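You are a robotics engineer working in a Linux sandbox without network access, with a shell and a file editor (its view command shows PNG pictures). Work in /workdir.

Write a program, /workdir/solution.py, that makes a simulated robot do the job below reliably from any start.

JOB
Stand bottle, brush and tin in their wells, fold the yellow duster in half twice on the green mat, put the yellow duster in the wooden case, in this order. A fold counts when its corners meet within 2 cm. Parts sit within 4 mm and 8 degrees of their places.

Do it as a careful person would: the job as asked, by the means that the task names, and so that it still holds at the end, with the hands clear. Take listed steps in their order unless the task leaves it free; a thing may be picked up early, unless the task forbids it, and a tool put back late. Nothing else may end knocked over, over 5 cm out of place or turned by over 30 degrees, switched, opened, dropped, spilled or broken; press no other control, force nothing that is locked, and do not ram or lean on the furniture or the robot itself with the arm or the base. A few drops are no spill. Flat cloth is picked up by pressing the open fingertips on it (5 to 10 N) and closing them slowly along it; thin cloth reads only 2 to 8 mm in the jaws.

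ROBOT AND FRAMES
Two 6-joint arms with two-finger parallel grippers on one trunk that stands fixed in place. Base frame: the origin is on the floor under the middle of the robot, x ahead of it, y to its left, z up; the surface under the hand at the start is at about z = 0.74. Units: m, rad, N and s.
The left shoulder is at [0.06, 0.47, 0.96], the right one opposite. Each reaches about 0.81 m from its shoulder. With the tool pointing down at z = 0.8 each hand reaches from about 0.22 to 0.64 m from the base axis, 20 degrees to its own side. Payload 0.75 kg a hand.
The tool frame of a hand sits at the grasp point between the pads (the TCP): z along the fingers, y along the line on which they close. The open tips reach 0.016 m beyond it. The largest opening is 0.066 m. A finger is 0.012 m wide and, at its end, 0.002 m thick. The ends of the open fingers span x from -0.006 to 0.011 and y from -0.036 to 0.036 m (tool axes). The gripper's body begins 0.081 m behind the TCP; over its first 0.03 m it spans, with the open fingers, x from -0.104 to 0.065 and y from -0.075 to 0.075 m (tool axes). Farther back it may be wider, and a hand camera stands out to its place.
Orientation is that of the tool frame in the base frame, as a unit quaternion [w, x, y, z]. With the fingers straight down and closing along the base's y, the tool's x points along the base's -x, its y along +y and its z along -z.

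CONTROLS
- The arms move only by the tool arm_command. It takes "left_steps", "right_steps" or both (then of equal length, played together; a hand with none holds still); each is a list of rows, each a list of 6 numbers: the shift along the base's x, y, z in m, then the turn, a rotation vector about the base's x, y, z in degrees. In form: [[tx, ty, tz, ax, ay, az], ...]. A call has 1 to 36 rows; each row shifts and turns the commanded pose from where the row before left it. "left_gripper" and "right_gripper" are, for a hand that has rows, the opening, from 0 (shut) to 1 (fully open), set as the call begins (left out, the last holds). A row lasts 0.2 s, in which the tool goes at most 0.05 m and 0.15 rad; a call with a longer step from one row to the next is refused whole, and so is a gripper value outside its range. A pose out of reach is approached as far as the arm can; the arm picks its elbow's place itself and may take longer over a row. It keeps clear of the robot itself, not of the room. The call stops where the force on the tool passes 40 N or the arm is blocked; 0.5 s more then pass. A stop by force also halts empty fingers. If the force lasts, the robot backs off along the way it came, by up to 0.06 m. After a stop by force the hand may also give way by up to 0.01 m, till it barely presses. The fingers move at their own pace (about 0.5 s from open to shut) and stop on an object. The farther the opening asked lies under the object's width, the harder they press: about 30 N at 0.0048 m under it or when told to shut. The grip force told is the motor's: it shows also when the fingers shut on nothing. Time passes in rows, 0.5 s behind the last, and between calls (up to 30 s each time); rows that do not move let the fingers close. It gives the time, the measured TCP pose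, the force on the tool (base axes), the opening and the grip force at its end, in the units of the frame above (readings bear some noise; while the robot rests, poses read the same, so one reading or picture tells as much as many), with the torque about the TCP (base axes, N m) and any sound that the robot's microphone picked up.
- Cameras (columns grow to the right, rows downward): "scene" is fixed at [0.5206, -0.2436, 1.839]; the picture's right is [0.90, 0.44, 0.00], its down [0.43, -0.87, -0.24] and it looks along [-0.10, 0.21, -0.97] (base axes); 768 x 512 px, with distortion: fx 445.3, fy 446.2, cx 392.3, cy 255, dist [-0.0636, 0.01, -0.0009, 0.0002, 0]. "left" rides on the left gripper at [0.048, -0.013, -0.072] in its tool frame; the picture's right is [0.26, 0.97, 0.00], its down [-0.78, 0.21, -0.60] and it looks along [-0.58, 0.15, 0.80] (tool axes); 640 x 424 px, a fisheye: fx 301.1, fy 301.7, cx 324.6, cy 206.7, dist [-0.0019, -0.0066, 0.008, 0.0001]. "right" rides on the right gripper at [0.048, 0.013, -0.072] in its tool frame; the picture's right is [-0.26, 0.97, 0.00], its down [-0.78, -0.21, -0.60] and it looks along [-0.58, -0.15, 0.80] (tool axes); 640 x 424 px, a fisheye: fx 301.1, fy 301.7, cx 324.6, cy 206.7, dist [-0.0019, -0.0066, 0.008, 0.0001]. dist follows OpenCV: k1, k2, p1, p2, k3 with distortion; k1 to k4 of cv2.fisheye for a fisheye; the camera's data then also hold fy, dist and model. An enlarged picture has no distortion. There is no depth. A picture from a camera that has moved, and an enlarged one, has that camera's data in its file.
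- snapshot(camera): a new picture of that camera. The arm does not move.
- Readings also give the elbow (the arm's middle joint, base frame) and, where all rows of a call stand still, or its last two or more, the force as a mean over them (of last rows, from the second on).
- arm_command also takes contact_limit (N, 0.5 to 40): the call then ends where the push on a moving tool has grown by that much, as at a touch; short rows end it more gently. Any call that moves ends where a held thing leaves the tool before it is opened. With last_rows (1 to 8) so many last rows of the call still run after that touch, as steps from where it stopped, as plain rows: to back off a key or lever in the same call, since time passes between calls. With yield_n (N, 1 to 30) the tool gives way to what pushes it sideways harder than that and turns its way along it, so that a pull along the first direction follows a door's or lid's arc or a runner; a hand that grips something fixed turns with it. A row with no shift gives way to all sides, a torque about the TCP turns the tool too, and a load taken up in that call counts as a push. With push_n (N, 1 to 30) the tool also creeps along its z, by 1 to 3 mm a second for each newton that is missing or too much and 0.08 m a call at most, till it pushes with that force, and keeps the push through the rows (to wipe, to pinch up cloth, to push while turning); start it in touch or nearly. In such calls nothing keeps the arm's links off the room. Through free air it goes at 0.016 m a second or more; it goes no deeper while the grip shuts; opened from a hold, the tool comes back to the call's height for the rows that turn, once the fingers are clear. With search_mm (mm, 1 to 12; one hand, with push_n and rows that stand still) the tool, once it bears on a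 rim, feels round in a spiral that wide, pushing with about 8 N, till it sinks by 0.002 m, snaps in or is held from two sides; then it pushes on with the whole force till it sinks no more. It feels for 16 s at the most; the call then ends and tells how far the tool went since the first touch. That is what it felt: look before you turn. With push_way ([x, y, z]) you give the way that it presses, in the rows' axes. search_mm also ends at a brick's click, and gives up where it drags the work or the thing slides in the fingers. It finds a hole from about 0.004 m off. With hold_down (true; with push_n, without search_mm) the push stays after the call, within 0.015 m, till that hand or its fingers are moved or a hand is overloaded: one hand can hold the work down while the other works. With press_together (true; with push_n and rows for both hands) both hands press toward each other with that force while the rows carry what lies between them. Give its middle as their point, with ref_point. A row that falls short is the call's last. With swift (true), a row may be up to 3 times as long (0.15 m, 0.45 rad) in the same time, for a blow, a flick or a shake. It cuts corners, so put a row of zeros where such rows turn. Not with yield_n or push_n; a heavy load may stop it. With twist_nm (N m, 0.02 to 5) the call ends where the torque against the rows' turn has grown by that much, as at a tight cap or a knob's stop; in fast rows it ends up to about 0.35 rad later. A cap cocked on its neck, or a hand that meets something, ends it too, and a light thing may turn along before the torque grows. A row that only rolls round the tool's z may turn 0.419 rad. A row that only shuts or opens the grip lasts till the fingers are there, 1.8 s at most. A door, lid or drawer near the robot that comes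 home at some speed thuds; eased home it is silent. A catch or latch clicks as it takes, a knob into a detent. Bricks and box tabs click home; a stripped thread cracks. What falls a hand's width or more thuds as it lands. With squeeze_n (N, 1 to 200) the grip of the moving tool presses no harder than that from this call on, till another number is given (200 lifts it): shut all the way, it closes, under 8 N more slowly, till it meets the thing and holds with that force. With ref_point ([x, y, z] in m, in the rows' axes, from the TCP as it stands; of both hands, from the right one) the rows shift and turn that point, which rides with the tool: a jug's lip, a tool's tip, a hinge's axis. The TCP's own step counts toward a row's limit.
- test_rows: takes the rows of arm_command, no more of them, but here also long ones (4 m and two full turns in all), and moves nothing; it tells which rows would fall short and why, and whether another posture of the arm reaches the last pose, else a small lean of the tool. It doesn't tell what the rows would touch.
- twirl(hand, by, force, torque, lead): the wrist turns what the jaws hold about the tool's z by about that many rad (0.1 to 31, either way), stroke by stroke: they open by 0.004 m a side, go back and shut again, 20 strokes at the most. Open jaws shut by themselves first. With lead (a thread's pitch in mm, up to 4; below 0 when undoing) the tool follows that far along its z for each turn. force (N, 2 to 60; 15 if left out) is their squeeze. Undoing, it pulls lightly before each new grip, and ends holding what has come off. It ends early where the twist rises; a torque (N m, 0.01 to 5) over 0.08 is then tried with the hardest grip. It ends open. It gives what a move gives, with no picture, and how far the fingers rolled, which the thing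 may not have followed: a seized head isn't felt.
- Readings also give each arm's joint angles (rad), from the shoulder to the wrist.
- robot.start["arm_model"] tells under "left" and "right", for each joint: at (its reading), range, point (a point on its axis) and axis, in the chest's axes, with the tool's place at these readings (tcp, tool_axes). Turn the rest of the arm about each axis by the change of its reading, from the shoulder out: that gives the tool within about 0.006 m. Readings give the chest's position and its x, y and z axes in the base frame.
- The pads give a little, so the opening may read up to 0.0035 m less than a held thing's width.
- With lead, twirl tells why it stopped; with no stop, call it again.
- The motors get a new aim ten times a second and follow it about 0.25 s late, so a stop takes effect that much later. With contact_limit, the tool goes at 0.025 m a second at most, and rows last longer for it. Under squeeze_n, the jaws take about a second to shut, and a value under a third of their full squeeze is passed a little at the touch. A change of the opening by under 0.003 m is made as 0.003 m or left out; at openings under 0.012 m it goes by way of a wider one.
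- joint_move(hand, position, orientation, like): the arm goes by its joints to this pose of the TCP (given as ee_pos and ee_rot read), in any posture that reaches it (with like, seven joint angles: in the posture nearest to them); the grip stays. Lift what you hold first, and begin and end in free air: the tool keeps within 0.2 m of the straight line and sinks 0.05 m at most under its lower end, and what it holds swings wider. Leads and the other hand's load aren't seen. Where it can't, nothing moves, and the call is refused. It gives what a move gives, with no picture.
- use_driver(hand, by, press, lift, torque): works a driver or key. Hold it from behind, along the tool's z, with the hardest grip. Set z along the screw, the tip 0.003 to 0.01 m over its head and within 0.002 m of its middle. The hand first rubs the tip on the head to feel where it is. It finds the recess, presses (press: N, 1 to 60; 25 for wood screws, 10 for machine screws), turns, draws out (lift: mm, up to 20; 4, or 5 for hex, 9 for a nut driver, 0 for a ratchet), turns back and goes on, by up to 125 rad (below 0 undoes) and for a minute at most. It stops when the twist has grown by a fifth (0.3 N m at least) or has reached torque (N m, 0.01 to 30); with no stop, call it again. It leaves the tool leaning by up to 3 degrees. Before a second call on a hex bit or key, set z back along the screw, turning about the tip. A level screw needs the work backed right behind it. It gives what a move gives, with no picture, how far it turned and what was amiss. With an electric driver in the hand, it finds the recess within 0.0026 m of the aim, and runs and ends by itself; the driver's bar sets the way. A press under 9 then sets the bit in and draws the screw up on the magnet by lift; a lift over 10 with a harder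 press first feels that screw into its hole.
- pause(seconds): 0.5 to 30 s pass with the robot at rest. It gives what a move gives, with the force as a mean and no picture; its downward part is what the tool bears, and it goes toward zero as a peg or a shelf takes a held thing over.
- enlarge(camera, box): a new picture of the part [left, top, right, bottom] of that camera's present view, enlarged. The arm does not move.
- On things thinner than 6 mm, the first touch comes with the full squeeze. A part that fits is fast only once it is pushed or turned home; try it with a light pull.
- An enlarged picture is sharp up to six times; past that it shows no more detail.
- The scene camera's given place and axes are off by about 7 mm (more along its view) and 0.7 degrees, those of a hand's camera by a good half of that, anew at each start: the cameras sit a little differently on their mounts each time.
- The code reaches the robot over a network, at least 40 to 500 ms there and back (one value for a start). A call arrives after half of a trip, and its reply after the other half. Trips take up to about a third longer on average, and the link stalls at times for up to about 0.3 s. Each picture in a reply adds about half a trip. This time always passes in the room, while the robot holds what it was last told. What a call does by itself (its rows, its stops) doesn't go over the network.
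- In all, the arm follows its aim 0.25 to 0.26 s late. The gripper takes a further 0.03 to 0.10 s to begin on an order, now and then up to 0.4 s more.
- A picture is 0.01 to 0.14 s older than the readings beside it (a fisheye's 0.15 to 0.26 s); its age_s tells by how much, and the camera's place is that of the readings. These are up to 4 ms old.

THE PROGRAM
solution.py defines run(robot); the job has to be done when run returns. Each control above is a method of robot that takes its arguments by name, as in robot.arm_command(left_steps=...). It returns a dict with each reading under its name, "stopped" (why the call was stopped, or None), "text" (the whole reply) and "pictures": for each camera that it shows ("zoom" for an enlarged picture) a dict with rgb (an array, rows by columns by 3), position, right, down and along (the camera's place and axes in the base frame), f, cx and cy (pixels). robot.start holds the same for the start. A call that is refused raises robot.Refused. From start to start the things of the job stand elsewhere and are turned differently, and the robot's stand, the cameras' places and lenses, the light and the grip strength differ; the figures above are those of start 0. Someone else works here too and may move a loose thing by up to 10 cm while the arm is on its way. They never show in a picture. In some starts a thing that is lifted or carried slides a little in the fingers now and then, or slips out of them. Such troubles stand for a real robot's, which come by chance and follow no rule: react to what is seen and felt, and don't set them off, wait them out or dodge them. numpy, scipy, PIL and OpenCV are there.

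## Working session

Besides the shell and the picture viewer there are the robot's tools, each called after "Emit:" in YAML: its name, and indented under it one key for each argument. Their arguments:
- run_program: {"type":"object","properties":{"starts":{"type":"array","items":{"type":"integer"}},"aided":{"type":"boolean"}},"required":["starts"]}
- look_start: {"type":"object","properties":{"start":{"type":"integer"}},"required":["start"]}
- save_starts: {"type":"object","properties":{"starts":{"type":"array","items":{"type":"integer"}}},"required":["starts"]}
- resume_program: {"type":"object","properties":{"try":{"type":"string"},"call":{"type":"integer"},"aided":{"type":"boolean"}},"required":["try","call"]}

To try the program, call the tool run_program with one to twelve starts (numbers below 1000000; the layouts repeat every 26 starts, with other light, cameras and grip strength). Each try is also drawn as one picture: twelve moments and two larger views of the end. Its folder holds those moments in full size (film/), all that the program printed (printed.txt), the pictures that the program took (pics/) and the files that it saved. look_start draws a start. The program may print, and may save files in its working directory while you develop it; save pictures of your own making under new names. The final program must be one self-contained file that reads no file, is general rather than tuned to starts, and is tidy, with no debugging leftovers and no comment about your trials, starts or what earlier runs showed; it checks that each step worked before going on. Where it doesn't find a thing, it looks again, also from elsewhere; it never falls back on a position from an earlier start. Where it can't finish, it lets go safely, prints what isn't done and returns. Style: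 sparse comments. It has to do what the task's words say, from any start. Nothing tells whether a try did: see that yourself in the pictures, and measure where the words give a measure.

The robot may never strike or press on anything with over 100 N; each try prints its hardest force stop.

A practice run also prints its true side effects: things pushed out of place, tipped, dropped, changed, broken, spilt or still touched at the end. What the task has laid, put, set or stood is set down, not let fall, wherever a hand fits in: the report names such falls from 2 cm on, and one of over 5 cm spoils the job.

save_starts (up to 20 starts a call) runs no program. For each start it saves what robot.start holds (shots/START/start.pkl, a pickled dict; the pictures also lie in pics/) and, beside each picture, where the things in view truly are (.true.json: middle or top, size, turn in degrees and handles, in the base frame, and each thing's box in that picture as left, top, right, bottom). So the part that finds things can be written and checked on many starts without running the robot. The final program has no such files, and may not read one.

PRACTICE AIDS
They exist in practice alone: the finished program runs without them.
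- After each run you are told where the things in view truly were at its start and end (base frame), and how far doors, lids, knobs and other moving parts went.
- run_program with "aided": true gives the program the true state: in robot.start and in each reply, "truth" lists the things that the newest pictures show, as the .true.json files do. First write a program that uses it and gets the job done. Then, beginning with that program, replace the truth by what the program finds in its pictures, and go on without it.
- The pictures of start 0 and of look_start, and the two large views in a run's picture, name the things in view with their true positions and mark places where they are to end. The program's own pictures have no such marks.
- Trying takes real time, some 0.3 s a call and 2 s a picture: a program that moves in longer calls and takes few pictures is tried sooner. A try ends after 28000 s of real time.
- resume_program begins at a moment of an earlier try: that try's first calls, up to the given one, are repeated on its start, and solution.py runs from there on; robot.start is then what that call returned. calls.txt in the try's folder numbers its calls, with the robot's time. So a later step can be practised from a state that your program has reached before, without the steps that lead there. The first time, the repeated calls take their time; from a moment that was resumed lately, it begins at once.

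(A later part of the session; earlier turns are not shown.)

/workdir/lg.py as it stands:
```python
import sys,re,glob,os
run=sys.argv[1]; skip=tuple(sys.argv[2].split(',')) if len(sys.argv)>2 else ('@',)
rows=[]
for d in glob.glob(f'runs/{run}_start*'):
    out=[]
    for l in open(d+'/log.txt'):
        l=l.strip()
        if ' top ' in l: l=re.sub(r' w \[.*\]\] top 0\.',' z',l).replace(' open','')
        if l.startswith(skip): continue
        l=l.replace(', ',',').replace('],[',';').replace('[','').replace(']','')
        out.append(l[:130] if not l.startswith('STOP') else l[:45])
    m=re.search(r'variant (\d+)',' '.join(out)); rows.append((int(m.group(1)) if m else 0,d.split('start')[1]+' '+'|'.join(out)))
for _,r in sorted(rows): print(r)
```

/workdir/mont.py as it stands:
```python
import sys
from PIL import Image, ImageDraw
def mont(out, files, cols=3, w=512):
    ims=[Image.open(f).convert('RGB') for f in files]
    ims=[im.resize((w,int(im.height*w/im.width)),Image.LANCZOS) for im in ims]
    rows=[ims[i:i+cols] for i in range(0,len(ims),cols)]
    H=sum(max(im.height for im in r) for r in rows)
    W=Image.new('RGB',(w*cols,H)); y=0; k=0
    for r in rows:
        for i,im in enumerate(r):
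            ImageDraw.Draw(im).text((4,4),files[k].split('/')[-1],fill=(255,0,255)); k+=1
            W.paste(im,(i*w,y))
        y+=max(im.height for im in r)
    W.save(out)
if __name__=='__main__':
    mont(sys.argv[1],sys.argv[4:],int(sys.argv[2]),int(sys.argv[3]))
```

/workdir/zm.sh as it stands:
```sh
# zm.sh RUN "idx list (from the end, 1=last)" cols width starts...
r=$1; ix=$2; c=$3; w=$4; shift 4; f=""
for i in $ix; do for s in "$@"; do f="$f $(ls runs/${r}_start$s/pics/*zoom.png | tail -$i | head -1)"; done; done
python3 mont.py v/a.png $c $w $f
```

View /workdir/start0/pics/000_scene.png

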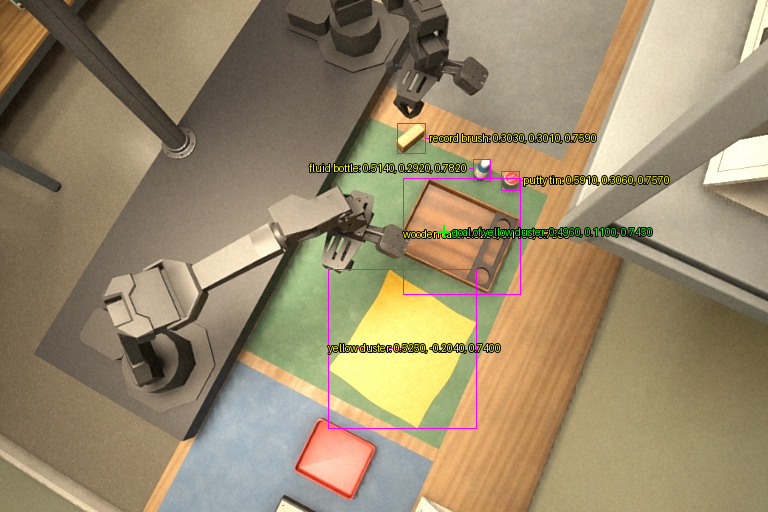

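```bash
cd /workdir && ./zm.sh 030 "3 2 1" 6 250 2 8 10 3 13 22; cat runs/030_start2/printed.txt | head -20; cat shots/0/pics/000_scene.true.json 2>/dev/null | head -c 3500; ls shots/0 shots/0/pics
```

```text
{"time_s": 0.0, "things": [{"name": "fluid bottle", "centre": [0.514, 0.292, 0.782], "size": [0.032, 0.032, 0.084], "yaw": -84.0, "tilt": 0, "foot_top_z": [0.74, 0.824], "box": [473, 159, 490, 181]}, {"name": "record brush", "centre": [0.303, 0.301, 0.759], "size": [0.08, 0.03, 0.038], "yaw": 68.0, "tilt": 0, "foot_top_z": [0.74, 0.778], "box": [397, 123, 425, 153]}, {"name": "putty tin", "centre": [0.591, 0.306, 0.757], "size": [0.04, 0.04, 0.034], "yaw": -131.0, "tilt": 0, "foot_top_z": [0.74, 0.774], "box": [501, 171, 519, 190]}, {"name": "yellow duster", "centre": [0.525, -0.204, 0.74], "corners": [[0.382, -0.331, 0.741], [0.634, -0.359, 0.741], [0.659, -0.071, 0.743], [0.407, -0.043, 0.741]], "top_z": 0.743, "own_corners": [[0.407, -0.043, 0.741], [0.382, -0.331, 0.741], [0.634, -0.359, 0.741], [0.659, -0.071, 0.743]], "lies_open": 1.0, "box": [328, 269, 476, 428]}, {"name": "green mat", "top": [0.435, -0.03, 0.74], "size": [0.7, 0.53], "yaw": 90.0}, {"name": "wooden case", "top": [0.496, 0.11, 0.745], "size": [0.196, 0.188], "yaw": -90.0}, {"name": "wooden case", "centre": [0.525, 0.11, 0.755], "size": [0.21, 0.26, 0.03], "yaw": -90.0, "tilt": 0, "foot_top_z": [0.74, 0.77], "box": [403, 178, 520, 294]}]}shots/0:
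pics
start.pkl

shots/0/pics:
000_left.json
000_left.png
000_left.true.json
000_right.json
000_right.png
000_right.true.json
000_scene.json
000_scene.png
000_scene.true.json
```

View /workdir/v/a.png

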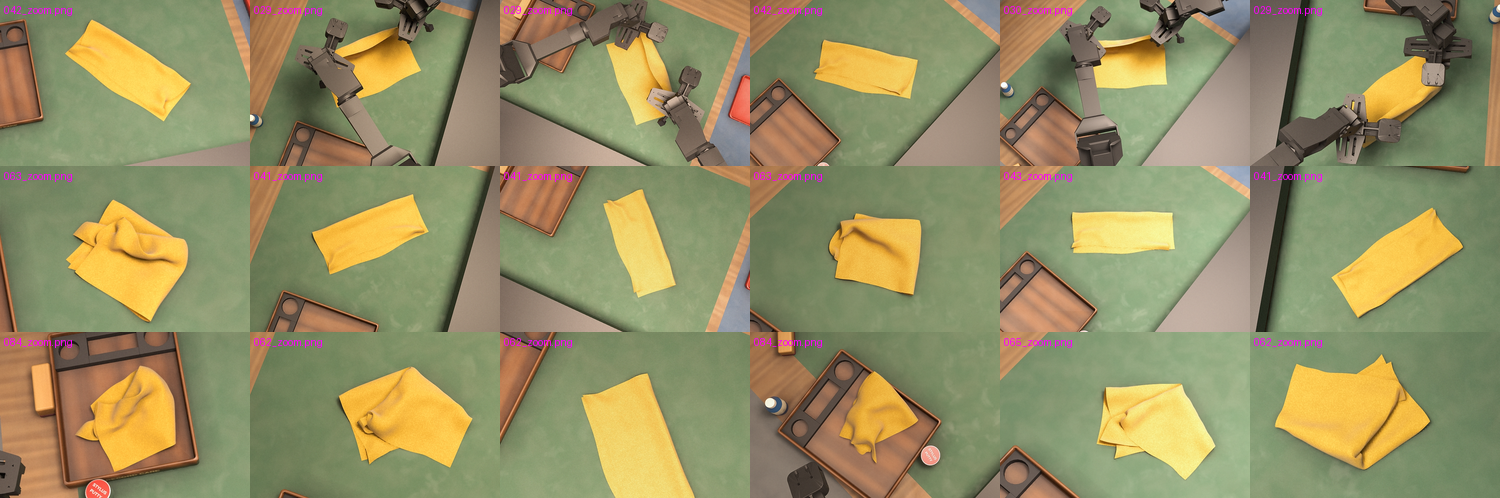

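```bash
cd /workdir && for r in $(ls runs | cut -d_ -f1 | sort -u); do d=$(ls -d runs/${r}_start* | head -1); n=$(ls -d runs/${r}_start* | wc -l); echo "$r n=$n $(awk '/^def run\(robot\)/{f=1} f' $d/solution.py | grep -oE '\b(Duo|Hem|Pair|flip|fold1|fold2|carry_[a-z]+|edge_[a-z]+|corner_[a-z]+|take_head|drag|jog|pinch|scoop|slide|drape_path)\(' | sort -u | tr -d '(' | tr '\n' ' ')"; done; for e in 12 13 14 15; do echo "--- e$e"; cat e$e.py | cut -c1-260; done
```

```text
003 n=1 
004 n=1 
005 n=2 
006 n=3 
007 n=1 
008 n=2 
009 n=1 pinch 
010 n=5 pinch 
011 n=6 pinch 
012 n=3 pinch 
013 n=1 
014 n=6 pinch 
015 n=1 
016 n=12 pinch 
017 n=12 drag pinch 
018 n=9 Hem 
019 n=12 Hem corner_scoop edge_scoop 
020 n=8 Pair 
021 n=9 Pair fold1 slide 
022 n=6 Pair fold1 slide 
023 n=8 fold1 slide 
024 n=8 Pair carry_in flip fold1 slide 
025 n=12 Duo carry_edge drape_path edge_take fold1 slide take_head 
026 n=12 carry_edge edge_take fold1 scoop slide 
027 n=12 carry_edge edge_take fold1 slide 
028 n=12 carry_edge edge_take fold1 jog slide 
029 n=12 carry_case fold1 fold2 slide 
030 n=12 carry_case fold1 fold2 slide 
--- e12
def run(robot):
    rig,case=surveyed(robot); L,R=rig.arms
    V=[2,8,10,3,13,22,28,34,36,29,39,48].index(START)%6; print('variant',V)
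    A,B,C,D=k=Sight(zs(rig,[.5,-.15,TABLE],[.3,.35,0],'')).quad(); gauge=(k-rig.true).mean(0)*[1,1,0]
    yaw=heading(D-A+C-B); H=Hem(rig,[.15,.15]); mid=H.take([A,B],yaw,.016,4)
    o=np.array([.33,-.15,TABLE]); H.fold(mid,yaw,o,0,.253,lambda k:(k[3],k[2]),gauge,V)
    A,B,C,D=Sight(zs(rig,o+X*.06,[.12,.2,0],'FOLD1')).quad(); u=unit(A+D-B-C); n=norm(A+D-B-C)/2; yaw=heading(u)-np.pi/2; fw=flat(yaw); d=.018; i=d*.707
    if V in (0,1):
        a=R; h=yaw+np.pi/4; p=corner_scoop(rig,a,B,h,d); q=A+flat(yaw-np.pi/4)*d; h2=h-V*np.pi/2
    elif V in (2,3):
        a=R; h=h2=yaw; t=[.5,.3][V-2]; p=edge_scoop(rig,a,B+(C-B)*t,u); q=A+(D-A)*t-u*.012
    if V<4:
        print('w',a.width); m=(p+q)/2
        carry(rig,a,[(p+UP*.02,h)],.008,False)
        carry(rig,a,[(p+u*.04+UP*.07,h),(m+UP*.13,(h+h2)/2)]); truth(rig,a,''); carry(rig,a,[(q-u*.04+UP*.075,h2),(q+UP*.03,h2)]); truth(rig,a,'over')
        carry(rig,a,[(q+UP*.009,h2)],.008); truth(rig,a,'down')
    else:
        a=L
        if V==4: h=h2=yaw-np.pi/4; p=corner_scoop(rig,a,A,h,d)
        else: h=h2=yaw; p=edge_scoop(rig,a,(A+D)/2,-u)
        print('w',a.width); carry(rig,a,[(p+UP*.02,h)],.008,False); o=np.array([.36,.02,TABLE]); n=.28+(V==4)*.015
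        carry(rig,a,[(p-u*.06+UP*.17,h),(o+Y*.02+UP*(n+.02),h)]); robot.pause(seconds=1); truth(rig,a,'hang')
        carry(rig,a,[(o+Y*.01+UP*n,h),(o-Y*.15+UP*.125,h)],.02); zs(rig,o-Y*.06,[.15,.15,0],'draped')
        q=at_height(rig.true[1:3].mean(0)+gauge,TABLE)+(flat(h)*d if V==4 else X*.063-Y*.012)
        carry(rig,a,[(q-Y*.1+UP*.11,h),(q-Y*.02+UP*.04,h),(q+UP*.009,h)],.015); truth(rig,a,'down')
    a.grip(.045,4); carry(rig,a,[(q+UP*.07,h2)],.012); aside(rig)
    A,B,C,D=Sight(zs(rig,at_height(q,TABLE)+X*.04-Y*.06,[.13,.13,0],'FOLD2')).quad()
    h=heading(C-A); a=L; p=corner_scoop(rig,a,A,h,.022); print('w',a.width); carry(rig,a,[(p+UP*.02,h)],.008,False)
    o=np.array([.33,0,TABLE]); g=flat(-np.pi/4); n=.175
    carry(rig,a,[(p+g*.05+UP*.12,h),(o+g*n+UP*(n+.03),-np.pi/4)]); robot.pause(seconds=1); truth(rig,a,'hang')
    carry(rig,a,[(o+g*(n-.01)+UP*n,-np.pi/4),(o+g*.02+UP*.04,-np.pi/4),(o+UP*.008,-np.pi/4)],.02)
    a.grip(.05,4); carry(rig,a,[(o+UP*.07,-np.pi/4)],.012); aside(rig); zs(rig,o+g*.08,[.13,.13,0],'CASE')
--- e13
def run(robot):
    rig,case=surveyed(robot); L,R=rig.arms; q=np.pi/4
    V=[2,8,10,3,13,22,28,34,36,29,39,48].index(START); d=[.018,.022][V%2]; rel=V//2%2; print('variant',d,rel)
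    A,B,C,D=k=Sight(zs(rig,[.5,-.15,TABLE],[.3,.35,0],'')).quad(); gauge=(k-rig.true).mean(0)*[1,1,0]
    T=lambda i: at_height(rig.true[i].reshape(-1,3).mean(0)+gauge,TABLE)
    yaw=heading(D-A+C-B); H=[Hold(L,A,-q,-q,[-.1,.1],d),Hold(R,B,q,q,[-.1,-.1],d)]; take(rig,H,yaw,.15)
    P=Pair(rig,H,yaw); y=np.radians(-12); o=np.array([.33,-.16,TABLE]); P.drape(yaw,o,y,.253-d*.7); zs(rig,o+X*.06,[.2,.2,.05],'')
    m=T([2,3]); y=heading(np.cross(T(3)-T(2),UP)); u=flat(y)
    P.go([(m+u*.09+UP*.09,y),(m+u*.025+UP*.04,y)],.015); truth(rig,L,''); R.look()
    P.go([(T([2,3])+UP*.02,y)],.01)
    for h,i in zip(H,(3,2)): let_go(rig,h,T(i),y,rel)
    aside(rig); A,B,C,D=Sight(zs(rig,o+X*.06,[.12,.2,0],'FOLD1')).quad(); errs(rig,'e1',y,[(0,3),(1,2)]); yaw=heading(B+C-A-D)
    H=[Hold(L,A,q,.63,[-.1,-.55],d),Hold(R,D,-q,1.95,[.45,.45],d)]
    take(rig,H[1:],yaw,.1); both(rig,{R:[H[1].pose(H[1].corner+UP*.015,yaw)]},.008)
    take(rig,H[:1],yaw,.45); P=Pair(rig,H,yaw,.002); y=np.radians(-108); o=np.array([.42,-.025,TABLE]); P.drape(yaw,o,y,.289-d*.7); zs(rig,o-Y*.06,[.17,.17,0],'draped')
    u=flat(y); mid=lambda: T([1,2])-rot_z(y)@P.off[0]; m=mid()
    P.go([(m+u*.1+UP*.1,y),(m+u*.025+UP*.045,y)],.015); truth(rig,L,''); R.look()
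    P.go([(mid()+UP*.025,y)],.01); truth(rig,L,'down')
    let_go(rig,H[1],mid()+rot_z(y)@P.off[1],y,0,.008); aside(rig,R); H[0].lean*=.3; let_go(rig,H[0],T([1,2]),y,rel,.006); aside(rig,L)
    A,B,C,D=Sight(zs(rig,o-Y*.06,[.12,.12,0],'FOLD2')).quad(); errs(rig,'e2',y,[(0,1),(3,1),(2,1)]); yaw=heading(B+C-A-D)
    h=Hold(L,A,q,q,[0,0],.026); take(rig,[h],yaw,.1); P=Pair(rig,[h],yaw,0); g=flat(-q); o=np.array([.32,0,TABLE]); n=.17; y=-2*q
    P.go([(P.mid+UP*.02,yaw)],.008,False); print('w',L.width)
    P.go([(P.mid+g*.05+UP*.12,yaw),(o+g*(n+.02)+UP*(n+.03),y)]); robot.pause(seconds=1); truth(rig,L,'hang')
    P.go([(o+g*n+UP*n,y),(o+g*(n-.07)+UP*(n-.04),y),(o+g*.02+UP*.04,y)],.02); let_go(rig,h,o,y,0,.006); aside(rig,L); zs(rig,o+g*.08,[.13,.13,0],'CASE')
--- e14
def run(robot):
    rig,case=surveyed(robot); L,R=rig.arms; q=np.pi/4
    V=[2,8,10,3,13,22,28,34,36,29,39,48].index(START); twist=V%3>0; hang=V%2; print('variant',twist,hang)
    home=np.array([.46,.33,TABLE]); slide(rig,case,home); rig.park(); x=None
    (S1,S0,F0,F1),T=fold1(rig); s=unit(S1-S0+F1-F0); v=np.cross(s,UP); dy=heading(v)+q; d=.022; print('strip',S0,dy)
    KL=[(0,-.18,.42),(-.79,-.15,.33),(-1.57,-.15,.68)]; KR=[(-.78,.29,-.5),(-.9,.3,-.8),(-.95,-.42,-.55)]
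    if not twist: KL=[(0,-.18,.42),(0,-.15,.4),(-.2,-.3,.6)]
    h=Hold(L,S0,q,q,[0,0],d); take(rig,[h],heading(v),.15); pl=h.corner+unit(s+v)*d
    both(rig,{L:[lean_pose(L,pl+UP*.01,KL[0],dy)]},.008)
    pr=F0+s*.016-v*.018; P=tip_pose(pr,dy-q,-.2); rig.travel({R:P+UP*.05+v*.04},grips={R:.048}); R.follow([P+UP*.04],rest=1)
    pr=hand_sight(R).edge(pr-s*.016,-s)+s*.016; P=tip_pose(pr,dy-q,-.2); near(rig,{R:P},{}); press(rig,[R],5); shut(rig,[R],5)
    both(rig,{R:[lean_pose(R,pr+UP*.015,KR[0],dy)]},.008); print('w',L.width,R.width)
    el=T([0,3])+unit(v-s)*d; er=F1-s*.02-v*.02
    def at(t,a,b): return a+(b-a)*(1-np.cos(t*np.pi))/2+UP*(.015+.095*np.sin(t*np.pi))
    ts=np.linspace(0,1,9)[1:]; [a.rebase() for a in rig.arms]
    both(rig,{L:[lean_pose(L,at(t,pl,el),keyed(KL,t),dy) for t in ts],R:[lean_pose(R,at(t,pr,er),keyed(KR,t),dy) for t in ts]},.015)
    print('w',L.width,R.width)
    open_up(rig,R,.04); aside(rig,R); truth(rig,L,'held'); el=T([0,3])+unit(v-s)*d
    L.rebase(); both(rig,{L:[lean_pose(L,el+UP*.012,np.array(KL[2])*[1,.4,.4],dy),lean_pose(L,el+UP*.005,np.array(KL[2])*[1,.4,.4],dy)]},.006); open_up(rig,L,.05); aside(rig,L)
    zs(rig,S1+unit(v-s)*.09,[.12,.12,0],'FOLD2'); errs(rig,'e2',heading(s),[(0,3),(1,3),(2,3)])
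    h=Hold(L,T([0,1,2,3]),-q,-q,[0,0],.024); take(rig,[h],heading(v),.1); P=Pair(rig,[h],heading(v),0); g=flat(-q); y0=heading(v)
    o=home+[-.092,.06,.005]; n=.17
    P.go([(P.mid+UP*.02,y0)],.008,False); print('w',L.width)
    if hang: P.go([(P.mid+flat(y0-q)*.04+UP*.12,y0),(P.mid+UP*(n+.05),y0),(o+g*(n+.02)+UP*(n+.05),0),(o+g*n+UP*n,0),(o+g*(n-.07)+UP*(n-.04),0),(o+g*.02+UP*.04,0)],.02)
    else: P.go([(P.mid+UP*.06,y0),(o+g*.17+UP*.08,0),(o+g*.06+UP*.06,0),(o+g*.02+UP*.035,0)],.02)
    let_go(rig,h,o,0,0,.006); aside(rig,L); zs(rig,o+g*.08,[.13,.13,0],'CASE')
--- e15
def run(robot):
    rig,case=surveyed(robot); L,R=rig.arms; q=np.pi/4
    V=[2,8,10,3,13,22,28,34,36,29,39,48].index(START); anti=V%2; d=[.015,.021][V//2%2]; high=[.008,.03][V//4%2]; print('variant anti',anti,d,high)
    home=np.array([.46,.33,TABLE]); slide(rig,case,home); aside(rig)
    (S1,S0,F0,F1),T=fold1(rig); s=unit(S1-S0+F1-F0); v=np.cross(s,UP); dy=heading(v)+q
    KL=[(0,-.1,.47),(.7,-.14,.3),(1.4,-.18,.5)] if anti else [(0,-.25,.42),(0,-.05,.6),(0,0,.68)]
    KR=[(-1.57,0,-.47),(-1.38,.2,-.7),(-1.2,-.47,-.5)]
    h=Hold(L,S0,q,q,[0,0],d+.003); take(rig,[h],heading(v),.15); pl=h.corner+unit(s+v)*h.depth
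    both(rig,{L:[lean_pose(L,pl+UP*.008,KL[0],dy)]},.008)
    g=unit(s-v); pr=F0+g*.017; P=tip_pose(pr,dy-2*q,-.42); rig.travel({R:P+UP*.05-g*.04},grips={R:.058}); R.follow([P+UP*.04],rest=1)
    k=hand_sight(R).corner(F0,-g,.045); print('F0 moved',None if k is None else k-F0); pr=(F0 if k is None else k)+g*.017
    P=tip_pose(pr,dy-2*q,-.42); near(rig,{R:P},{}); press(rig,[R],5); shut(rig,[R],5)
    both(rig,{R:[lean_pose(R,pr+UP*.012,KR[0],dy)]},.008); print('w',L.width,R.width)
    out=unit(s-v); el=T([0,3])-out*.006; er=F1-unit(s+v)*.008
    def at(t,a,b): return a+(b-a)*(1-np.cos(t*np.pi))/2+UP*(.012+(high-.002)*t+.1*np.sin(t*np.pi))
    ts=np.linspace(0,1,9)[1:]; [a.rebase() for a in rig.arms]
    both(rig,{L:[lean_pose(L,at(t,pl,el),keyed(KL,t),dy) for t in ts],R:[lean_pose(R,at(t,pr,er),keyed(KR,t),dy) for t in ts]},.015)
    truth(rig,L,'held'); errs(rig,'e',heading(s),[(1,3),(2,3)])
    rig.play({a:[a.q]*4 for a in rig.arms},grips={L:.05,R:.04})
    both(rig,{L:[L.aim+out*.02+UP*.005,L.aim+out*.04+UP*.05],R:[R.aim+s*.015+UP*.005,R.aim+s*.02-Y*.02+UP*.05]},.01); aside(rig)
    zs(rig,S1-out*.09,[.11,.11,0],'FOLD2'); errs(rig,'e2',heading(s),[(0,3),(1,3),(2,3)])
    c=T([0,3]); hh=heading(-out); w=lambda p: reach_pose(L,p,hh+2*q,0)
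    rig.travel({L:w(c-out*.075+UP*.06)},grips={L:.012}); L.follow([w(c-out*.075+UP*.012)],.015); L.follow([w(c-out*.06+UP*.009),w(c+out*.02+UP*.007),w(c+out*.03+UP*.05)],.008); aside(rig,L)
    zs(rig,S1-out*.09,[.11,.11,0],'WIPED'); errs(rig,'e3',heading(s),[(0,3),(1,3),(2,3)])
```

```bash
cd /workdir && python3 lg.py 025 "tip,push,shut,held,open,moved,w " | cut -c1-330; f=""; for s in 2 8 10 3 13 22 28 34 36 29 39 48; do f="$f $(ls runs/025_start$s/pics/*zoom.png | tail -2 | head -1)"; done; python3 mont.py v/a.png 6 250 $f; sed -n '/^def run/,$p' runs/025_start2/solution.py | cut -c1-250
```

```text
2 variant 0|hang w 0.0015,0.0017 425,185,1012;241,-6,992;247,15,755;485,167,801 top 1.019 0.2 AD 220 BC 238 max 356|FOLD1 z756 0.52 AD 10 BC 13 max 285|e1 -4,7,5;-4,12,0|hang 7,-5,2;-47,8,26|tail -47.   8.  26.|comb 53,78,16|draped 75,95,-4;6,-7,-1|down 75,95,-4;45,38,9;38,44,11|FOLD2 z78 0.32 AD 121 BC 14 max 121|e2 89,81,-4;52
8 variant 1|hang w 0.0017,0.0016 433,183,1015;242,-8,1005;240,-11,785;454,175,799 top 1.022 0.15 AD 217 BC 220 max 357|FOLD1 z757 0.55 AD 5 BC 15 max 290|e1 0,-4,2;13,9,1|hang 10,-9,4;7,24,7|tail  7. 24.  7.|comb 5,15,-3|draped 6,15,-6;10,-10,2|down 6,17,-5;17,0,6;7,10,6|FOLD2 z762 0.26 AD 21 BC 14 max 21|e2 11,17,-3;12,0,0;4,8,
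10 variant 2|hang w 0.0016,0.0019 424,177,1012;236,-11,999;239,-19,778;412,191,794 top 1.019 0.18 AD 219 BC 221 max 357|FOLD1 z759 0.53 AD 12 BC 12 max 280|e1 -9,-6,3;11,-5,3|hang 6,-3,2;-29,13,32|tail -29.  13.  32.|comb 23,71,4|draped 47,91,0;6,-3,2|down 48,94,1;33,51,9;27,54,7|FOLD2 z773 0.3 AD 134 BC 10 max 134|e2 59,120,4;2
3 variant 3|hang w 0.001,0.0017 423,174,1008;242,-13,993;235,-29,787;459,148,794 top 1.015 0.22 AD 219 BC 207 max 354|FOLD1 z761 0.54 AD 18 BC 10 max 289|e1 -13,-13,4;8,6,1|hang 8,-6,-2;1,12,5|tail  1. 12.  5.|comb 2,13,5|STOP stopped in row 6 (left hand): the held t|draped 81,84,0;59,88,54|down 72,72,10;104,-3,11;103,-42,7|FOLD
13 variant 4|hang w 0.0017,0.0019 423,184,1004;239,-6,997;241,-17,775;405,186,786 top 1.011 0.17 AD 219 BC 222 max 355|FOLD1 z76 0.53 AD 18 BC 8 max 285|e1 -15,-9,2;7,-3,2|hang 2,-4,-6;-5,17,17|tail -5. 17. 17.|comb 15,33,-2|draped 16,35,-3;1,-4,-7|down 17,35,-1;14,19,17;14,23,24|FOLD2 z762 0.27 AD 41 BC 8 max 41|e2 17,37,-3;15,
22 variant 5|hang w 0.0016,0.0021 427,183,1004;250,-15,997;236,-9,775;413,190,784 top 1.011 0.19 AD 221 BC 223 max 355|FOLD1 z759 0.53 AD 3 BC 10 max 283|e1 -1,-3,1;6,8,1|hang 7,-2,2;-1,12,-2|tail -1. 12. -2.|comb 29,60,28|draped 17,64,-2;6,-3,3|down 17,64,1;9,30,10;2,33,10|FOLD2 z773 0.29 AD 87 BC 12 max 87|e2 35,80,2;22,48,2;1
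28 variant 6|retry right 0.0082 2.9,2.2,1.4|hang w 0.0018,0.0018 420,176,1012;241,-5,999;235,-7,776;467,156,801 top 1.018 0.19 AD 217 BC 223 max 351|FOLD1 z761 0.51 AD 6 BC 16 max 274|e1 -2,-2,5;-5,16,0|hang 5,-8,-7;29,61,18|tail 29. 61. 18.|comb 41,47,0|draped 40,60,-2;5,-8,-8|down 40,60,-1;27,26,11;21,35,18|FOLD2 z765 0.28 AD 
34 variant 7|retry right 0.0418 -1.1,-1.5,-0.8|hang w 0.0022,0.0018 429,164,1027;243,5,1001;244,7,771;480,153,811 top 1.027 0.21 AD 222 BC 230 max 353|FOLD1 z766 0.53 AD 29 BC 15 max 289|e1 5,-20,20;12,2,9|hang 37,-16,-45;-9,-146,-39|tail   -9. -146.  -39.|comb -62,-103,13|draped -76,-100,16;32,-41,-64|down -80,-96,18;30,-180,40
36 variant 8|hang w 0.002,0.002 422,186,1005;237,-14,998;242,-17,775;466,162,794 top 1.013 0.17 AD 217 BC 223 max 356|FOLD1 z759 0.53 AD 12 BC 10 max 288|e1 -10,-5,3;8,4,2|hang 4,-5,6;4,3,-6|tail  4.  3. -6.|comb 23,35,-4|draped 3,22,-4;4,-6,4|down 5,24,-4;18,-1,29;13,4,24|FOLD2 z765 0.26 AD 26 BC 13 max 27|e2 4,25,-3;12,16,14;1
29 variant 9|hang w 0.0017,0.0 422,178,1012;242,-15,1003;253,-30,758;453,173,790 top 1.016 0.16 AD 224 BC 246 max 369|FOLD1 z756 0.53 AD 14 BC 11 max 279|e1 11,5,7;1,9,6|etake l t 82.6  0.322 -0.065  0.757 err  2.5 -5.9  0.9 -2.  -0.5 -0.1 F 3.5,-9.4,11.9 w 0.002|FOLD2 z775 0.28 AD 11 BC 15 max 34|e2 10,-5,0;31,-12,0;19,-5,3|eta
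39 variant 10|hang w 0.0017,0.0017 424,182,1009;245,-9,996;250,-26,778;416,184,792 top 1.016 0.16 AD 217 BC 219 max 356|FOLD1 z757 0.52 AD 9 BC 10 max 272|e1 6,5,4;9,-4,0|etake l t 78.7  0.338 -0.08   0.76  err -1.7 -8.8  3.4 -1.9 -0.6 -0.2 F 4.0,-17.1,7.7 w 0.0042|FOLD2 z766 0.34 AD 7 BC 113 max 113|e2 6,2,0;28,-2,5;-71,53,1
48 variant 11|retry right 0.0097 -4.4,-1.3,8.0|hang w 0.002,0.0022 423,173,1010;246,-8,1019;237,-32,786;446,160,789 top 1.022 0.17 AD 223 BC 234 max 356|FOLD1 z761 0.52 AD 32 BC 19 max 290|e1 -25,-20,0;0,5,18|etake l t 92.1  0.333 -0.101  0.761 err -1.6 -1.4  3.9 -0.9 -0.8 -0.4 F 3.1,-15.9,4.5 w 0.0016|FOLD2 z769 0.37 AD 22 BC 1
def run(robot):
    rig,case=surveyed(robot); L,R=rig.arms; q=np.pi/4
    V=[2,8,10,3,13,22,28,34,36,29,39,48].index(START); print('variant',V)
    home=np.array([.46,.33,TABLE]); slide(rig,case,home); aside(rig)
    k,T=fold1(rig)
    if V<9:
        pl,pr,s,v,dy=take_head(rig,k); y0=heading(s)
        d=Duo(rig,[pl,pr],[dy,dy-2*q],y0,[[0,-.25,.42],[0,0,-.47]],[.002,.01,-.005][V//3])
        up,_=drape_path(pl,s,y0,0); y=.35; S=np.array([.29,-.03,TABLE]); s=flat(y); v=flat(y-2*q); u2,mid=drape_path(S,s,y,V%3)
        d.go(up[:3]+u2[3:]); robot.pause(seconds=1); truth(rig,L,''); errs(rig,'hang',y,[(1,2),(0,3)]); print('tail',((rig.true[0]-rig.true[3])@rot_z(y)*1e3).round())
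        d.go(mid[:4],.02); truth(rig,L,''); errs(rig,'comb',y,[(0,3)]); d.go(mid[4:],.02); zs(rig,S+s*.12+v*.05,[.14,.14,0],''); errs(rig,'draped',y,[(0,3),(1,2)])
        g=lambda: T([0,3])+unit(s+v)*.019; m=g()
        d.go([(m+s*.1+UP*.1,y),(m+s*.03+UP*.045,y)],.015); truth(rig,L,''); d.go([(g()+UP*.025,y),(g()+UP*.008,y)],.01); truth(rig,L,''); errs(rig,'down',y,[(0,3),(1,3),(2,3)]); print('w',L.width,R.width)
        rig.play({a:[a.q]*4 for a in rig.arms},grips={L:.05,R:.04},squeeze_n=200)
        both(rig,{a:[a.aim-a.aim.R[:,2]*.015+UP*.01,a.aim-a.aim.R[:,2]*.05+UP*.03] for a in rig.arms},.012); aside(rig)
        zs(rig,m+(s+v)*.05,[.1,.1,0],'FOLD2'); errs(rig,'e2',y,[(0,3),(1,3),(2,3)]); e1=s
    else:
        S1,S0,F0,F1=k; s=unit(S1-S0+F1-F0); v=np.cross(s,UP); h=heading(v); inner=[.026,.036,.046][V-9]; E=S0+unit(F0-S0)*.055
        rig.travel({L:reach_pose(L,E+s*.015,h)+UP*.05},grips={L:.05},rest=1); E=hand_sight(L).edge(E,-s)
        p=edge_take(rig,L,E,s,h,.009,inner,6,3,0,5,6); L.look(); carry(rig,L,[(p+UP*.015,h)],.008,False,0); b=S1+v*.055-s*(inner-.005)
        carry(rig,L,[(p+(b-p)*(1-np.cos(t*np.pi))/2+UP*(.014+.095*np.sin(t*np.pi)),h) for t in np.linspace(0,1,9)[1:]],.015,True,0); L.look()
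        L.grip(.03,3); L.look(); L.follow([L.aim+s*.06,L.aim+s*.07+UP*.05],.01); aside(rig)
        zs(rig,S1+(v-s)*.06,[.1,.1,0],'FOLD2'); errs(rig,'e2',heading(s),[(0,3),(1,3),(2,3)]); e1=-s
    carry_edge(rig,T,e1,v,home,.016,[.035,.046][V%2],6,3,8)
```

View /workdir/v/a.png

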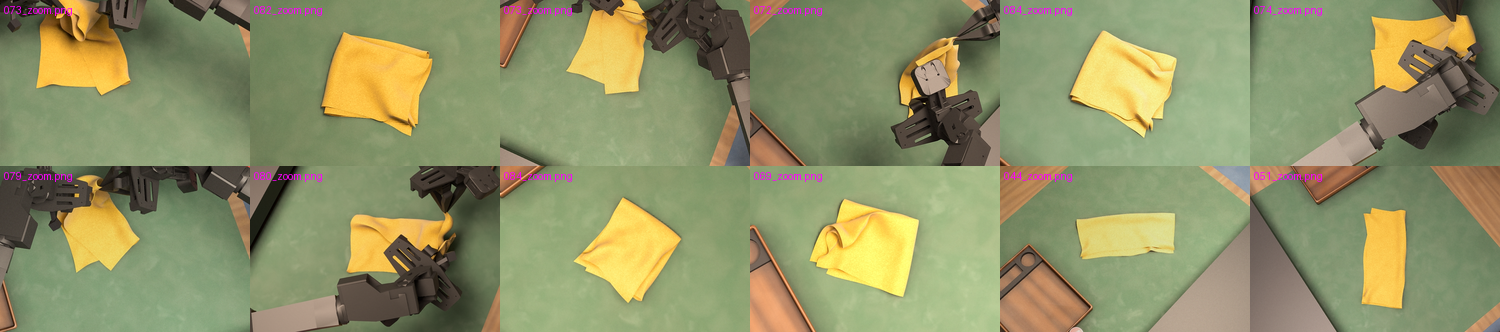

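```bash
cd /workdir && python3 lg.py 028 "tip,push,shut,open,moved,w ,hang" | cut -c1-420; python3 lg.py 030 "tip,push,shut,open,moved,w ,hang,FOLD1" | cut -c1-420
```

```text
2 variant 0 0 0.045 0|FOLD1 z761 0.52 AD 15 BC 10 max 289|e1 -14,-5,2;-8,5,3|j 1.2 1.1 0 -17,-5,0;-8,4,3|mv  4. -0.|j 2.1 1.9 -1 -17,-5,0;-6,4,2|mv  4. -0.|FOLD1 z758 0.53 AD 18 BC 8 max 288|etake 5.5 4.2 5.4 5.4 0.0013 0.0013 23.0|held 0,15,1;-63,40,17;-166,85,0|FOLD2 z777 0.41 AD 18 BC 161 max 174|e2 2,18,0;7,48,14;-146,95,0|Dmoved  1. -2.  0.
8 variant 1 0.25 0.045 0|FOLD1 z76 0.52 AD 9 BC 13 max 291|e1 -8,2,4;-8,11,1|j 1.3 1.2 -1 -6,4,4;-9,11,1|mv 3. 0.|j 0.3 0.7 1 -8,3,4;-8,12,1|mv  4. -1.|FOLD1 z759 0.52 AD 9 BC 14 max 292|etake 2.2 0.5 1.6 1.5 0.0032 0.0032 22.0|held 1,19,3;-48,21,25;-35,15,13|FOLD2 z77 0.3 AD 18 BC 16 max 46|e2 1,18,1;7,42,15;0,28,17|Dmoved -8. -1. -1.|j 2.  1.7 -1 1,20,0;6,43,13;-4,30,17|mv -11.  -1.|j 2.1 2.  -15 4,16,1;8,36,6;6,22
10 variant 2 -0.15 0.045 0|FOLD1 z759 0.51 AD 13 BC 17 max 289|e1 -13,-1,1;-14,10,0|j 1.6 1.8 -2 -10,1,2;-15,10,0|mv 9. 1.|j 3.3 3.2 5 -11,0,2;-13,11,0|mv 0. 0.|FOLD1 z76 0.52 AD 11 BC 17 max 289|etake 4.7 2.9 4.1 4.1 0.0016 0.0016 12.0|held -6,28,0;-4,10,7;-134,47,0|FOLD2 z766 0.33 AD 29 BC 133 max 142|e2 -6,28,0;-4,17,6;-132,51,0|Dmoved -6.  0.  0.
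3 variant 3 0 0.025 0|FOLD1 z76 0.53 AD 17 BC 10 max 288|e1 -14,-5,9;-8,4,4|j 0.2 0.4 -2 -9,-2,12;-8,4,3|mv  7. -0.|j -0.2 -0.3 -7 -10,-4,13;-7,3,3|mv  9. -0.|FOLD1 z758 0.52 AD 17 BC 8 max 287|etake 1.8 0.2 0.5 0.4 0.0017 0.0017 21.0|held -17,34,9;-20,12,25;-132,19,5|FOLD2 z777 0.3 AD 40 BC 138 max 138|e2 -17,36,8;18,2,9;-119,19,5|Dmoved -2.  1.  0.
13 variant 4 0.25 0.025 0|FOLD1 z761 0.52 AD 12 BC 10 max 289|e1 -11,-1,2;-6,8,1|j 1.9 1.6 0 -8,-1,2;-6,8,1|mv 4. 0.|j 2.1 2.1 0 -8,-1,2;-4,8,1|mv 0. 0.|FOLD1 z76 0.52 AD 8 BC 10 max 289|etake 4.  2.3 3.5 3.4 0.0017 0.0017 12.0|held -10,28,1;-13,31,16;-131,67,0|FOLD2 z768 0.35 AD 31 BC 123 max 149|e2 -11,29,0;-17,30,17;-132,69,0|Dmoved -6. -0.  0.
22 variant 5 -0.15 0.025 0|FOLD1 z756 0.52 AD 16 BC 9 max 289|e1 -15,-3,3;-5,7,2|j 2.5 2.6 8 -15,0,3;-5,7,2|mv  1. -1.|j 4.1 4.1 -9 -16,-1,3;-3,6,2|mv  9. -0.|FOLD1 z757 0.52 AD 16 BC 7 max 288|etake 6.6 5.2 5.1 5.1 0.0022 0.0022 31.0|held -19,40,0;-49,25,12;-89,78,0|FOLD2 z781 0.33 AD 43 BC 115 max 118|e2 -18,39,0;2,19,40;-89,78,0|Dmoved -9. -4.  0.
28 variant 6 0 0.045 1|FOLD1 z76 0.52 AD 22 BC 6 max 291|e1 -17,-14,2;1,-2,6|j 0.4 0.3 -1 -16,-11,0;1,-2,6|mv  6. -1.|j 1.4 1.2 0 -16,-11,0;1,-2,6|mv  1. -0.|FOLD1 z758 0.52 AD 19 BC 6 max 289|etake 4.4 2.7 4.2 4.2 0.0018 0.0018 9.0|held -25,38,0;-68,7,43;-131,75,1|FOLD2 z778 0.35 AD 48 BC 134 max 155|e2 -26,40,0;-11,32,25;-135,76,1|Dmoved -7. -2.  0.
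34 variant 7 0.25 0.045 1|stall 0.002,0.0598|FOLD1 z763 0.52 AD 23 BC 30 max 289|e1 -5,-6,22;-15,25,4|j 0.2 0.3 0 1,-5,23;-15,25,4|mv 1. 1.|j  0.2 -0.2 -6 1,-5,23;-15,25,4|mv 3. 0.|FOLD1 z764 0.52 AD 24 BC 29 max 288|etake 2.2 0.4 0.7 0.5 0.0067 0.0067 22.0|held -4,8,19;-17,26,19;-138,60,0|FOLD2 z779 0.38 AD 20 BC 148 max 170|e2 -3,9,18;-19,13,10;-159,60,0|Dmoved 0. 0. 0.
36 variant 8 -0.15 0.045 1|FOLD1 z759 0.51 AD 5 BC 14 max 289|e1 -3,-2,4;-6,13,0|j 0.5 0.4 -1 -3,0,4;-4,12,0|mv 5. 0.|j 1.3 1.4 -6 -3,1,4;-1,13,0|mv  4. -0.|FOLD1 z759 0.51 AD 5 BC 13 max 287|etake 2.4 0.7 2.3 2.2 0.002 0.002 14.0|held -9,20,0;2,18,22;-18,8,25|FOLD2 z767 0.29 AD 22 BC 17 max 34|e2 -9,20,0;4,30,16;-10,25,8|Dmoved -7. -0.  0.|j 0.5 0.3 0 -9,24,0;-6,35,15;-22,32,8|mv -14.  -5.|j 3.2 2.3 -21 -9,25,0;-6,3
29 variant 9 0 0.025 1|FOLD1 z759 0.51 AD 17 BC 6 max 289|e1 -10,-11,8;-2,4,4|j 0.1 0.1 0 -7,-7,5;-2,4,3|mv  8. -0.|j -1.  -1.1 -4 -10,-8,5;1,2,3|mv  6. -1.|FOLD1 z758 0.52 AD 13 BC 4 max 289|etake  0.9 -0.8 0.7 0.6 0.003 0.003 21.0|held -7,17,2;-38,20,26;-17,19,19|FOLD2 z758 0.3 AD 19 BC 21 max 34|e2 -7,18,0;20,27,8;-1,26,3|Dmoved -8.  0.  0.|j -0.1 -0.1 -1 -7,19,0;11,26,11;-6,29,6|mv -11.  -1.|j 1.3 1.5 -14 -3,16,1
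39 variant 10 0.25 0.025 1|FOLD1 z76 0.52 AD 9 BC 18 max 289|e1 -9,1,0;-15,8,3|j 1.8 1.7 -1 -12,2,1;-15,8,3|mv  4. -1.|j 2.1 2.4 -1 -14,1,1;-12,9,2|mv 0. 0.|FOLD1 z76 0.53 AD 14 BC 15 max 288|etake 2.6 1.2 2.4 2.3 0.0029 0.0029 21.0|held -2,22,0;-44,19,16;-28,17,10|FOLD2 z767 0.3 AD 23 BC 22 max 39|e2 -3,22,0;21,32,8;4,23,18|Dmoved -10.   0.   0.|j 1.8 1.6 -1 -2,22,0;8,31,12;-10,22,21|mv -10.   0.|j 1.9 1.7 -7 2,14,0
48 variant 11 -0.15 0.025 1|FOLD1 z758 0.54 AD 13 BC 26 max 297|e1 -11,8,0;-19,18,1|j 0.3 0.4 0 -6,9,0;-20,17,0|mv 4. 1.|j 2.6 2.4 5 -6,9,0;-19,18,1|mv 0. 0.|FOLD1 z759 0.54 AD 11 BC 26 max 298|etake 3.8 2.2 3.7 3.6 0.0016 0.0016 11.0|held -8,33,0;-23,19,42;-142,41,0|FOLD2 z778 0.34 AD 34 BC 152 max 156|e2 -8,33,0;0,20,20;-147,54,0|Dmoved -8.  0.  0.
2 variant 0 (0.008,2,2,0.2) 0 (0.012,8,8,0.8)|e1 10,-2,4;11,8,1|take 4.2 2.8 4.1 F 4.7 15.0 11.2 0.0017|14.0|held -10,8,1;-20,-17,11;-62,-28,35|FOLD2 z781 0.28 AD 13 BC 61 max 61|e2 -10,8,0;14,-38,0;-24,10,6|Dmoved -9.  1.  0.|take 1.7 8.9 4.0 F 4.4 17.8 16.2 0.0025|18.0|z4 4,35,16,1|CASE z801 0.26 AD 60 BC 89 max 122|e3 49,34,-4;119,-25,-4;66,46,-4
8 variant 1 (0.008,5,5,0.2) 1 (0,0.01)|e1 8,0,1;2,11,2|take 4.1 0.6 1.7 F 2.4 13.2 9.3 0.0013|7.0|held -10,10,0;-10,-59,3;-126,66,0|FOLD2 z773 0.35 AD 14 BC 168 max 168|e2 -10,10,0;-18,-62,2;-126,67,0|Dmoved -5. -2.  0.
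10 variant 2 (0.008,4,12,0.2) 0 (0.012,6,18,0.7)|e1 13,6,3;-6,17,0|take 6.1 3.4 4.9 F 5.1 14.8 11.3 0.0|10.0|held 2,-3,3;-279,-4,0;-287,-17,0|FOLD2 z757 0.53 AD 5 BC 15 max 289|e2 2,-3,3;-279,-4,0;-287,-17,0|Dmoved -2.  1.  0.
3 variant 3 (0.008,2,2,0.8) 1 (0.012,0.01)|e1 17,6,9;9,40,7|take  0.4 -1.1 0.3 F 1.8 12.7 14.2 0.002|18.0|held -9,2,6;11,-31,0;-10,-21,38|FOLD2 z782 0.29 AD 9 BC 35 max 40|e2 -9,2,0;15,-29,4;9,6,4|Dmoved -9.  1.  0.|take 1.6 1.  1.3 F 2.6 11.9 11.3 0.004|35.0|z4 52,47,63,52|CASE z789 0.23 AD 25 BC 37 max 41|e3 -11,20,9;-6,4,3;0,40,9
13 variant 4 (0.008,5,5,0.8) 0 (0.012,8,8,0.8)|e1 11,3,12;-4,17,2|take 5.9 2.1 3.4 F 4.0 15.2 10.2 0.0011|17.0|held -20,26,3;4,0,10;-131,67,0|FOLD2 z768 0.34 AD 41 BC 158 max 162|e2 -30,28,3;-6,-3,13;-148,66,0|Dmoved -7. -8.  0.
22 variant 5 (0.008,4,12,0.8) 1 (0,0.01)|e1 8,1,5;4,14,2|take 7.8 5.2 6.8 F 10.6 19.7 14.0 0.0012|22.0|held 3,4,4;-2,-17,40;-102,60,0|FOLD2 z778 0.35 AD 6 BC 137 max 137|e2 3,4,3;6,-14,8;-105,65,0|Dmoved -5.  0.  0.
28 variant 6 (0.016,2,2,0.2) 0 (0.012,6,18,0.7)|stall 0.0018,0.0443|e1 2,-1,2;9,6,4|take 4.2 2.7 4.2 F 2.8 21.2 14.6 0.0021|11.0|held -17,17,0;-25,-15,46;-18,-1,18|FOLD2 z782 0.28 AD 25 BC 31 max 39|e2 -18,18,0;12,-8,1;-16,6,3|Dmoved -10.  -1.   0.|take 1.  6.6 3.1 F 3.4 15.3 10.0 0.0022|28.0|z4 2,33,40,1|CASE z776 0.49 AD 45 BC 31 max 291|e3 32,-31,0;290,29,5;269,52,7
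34 variant 7 (0.016,5,5,0.2) 1 (0.012,0.01)|unseen right|stall 0.0022,0.0128|e1 22,-4,24;2,26,4|take 3.5 0.  1.2 F 2.3 16.1 13.8 0.0016|7.0|held 2,-15,18;-90,-51,2;-1,-21,17|FOLD2 z775 0.29 AD 22 BC 92 max 104|e2 3,-14,17;-90,-51,2;-6,-16,8|Dmoved -11.   1.   0.
36 variant 8 (0.016,4,12,0.2) 0 (0.012,8,8,0.8)|e1 5,-7,1;-2,7,1|take 4.1 1.4 3.4 F 2.9 21.3 13.9 0.0016|6.0|held -29,28,0;-38,-17,25;-130,-20,14|FOLD2 z771 0.31 AD 39 BC 155 max 155|e2 -28,27,0;26,-25,29;-128,-20,13|Dmoved -13.  -3.   0.
29 variant 9 (0.016,2,2,0.8) 1 (0,0.01)|e1 8,-1,7;10,9,3|take 1.8 0.5 1.7 F 2.6 15.2 12.6 0.002|18.0|held -7,4,7;-33,-35,36;-32,-19,41|FOLD2 z776 0.29 AD 9 BC 21 max 33|e2 -7,6,0;20,-3,17;1,7,12|Dmoved -11.  -0.   0.|take -0.1 -0.2 0.0 F 3.9 17.2 16.2 0.0033|27.0|z4 44,55,62,1|CASE z804 0.23 AD 88 BC 8 max 120|e3 54,70,3;65,98,22;60,98,16
39 variant 10 (0.016,5,5,0.8) 0 (0.012,6,18,0.7)|e1 11,6,3;-1,13,3|take 5.8 2.4 3.8 F 4.0 21.7 11.7 0.0013|13.0|held -11,18,0;6,-16,37;-119,63,0|FOLD2 z766 0.34 AD 21 BC 155 max 155|e2 -12,17,0;14,-14,15;-119,64,0|Dmoved -7. -5.  0.
48 variant 11 (0.016,4,12,0.8) 1 (0.012,0.01)|e1 16,3,1;-4,11,2|take 5.4 2.7 4.8 F 2.7 21.4 13.3 0.0014|16.0|held 6,7,0;-13,-22,37;-118,56,0|FOLD2 z778 0.35 AD 9 BC 137 max 137|e2 6,7,0;-13,-24,37;-118,56,0|Dmoved -6.  1.  0.
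```

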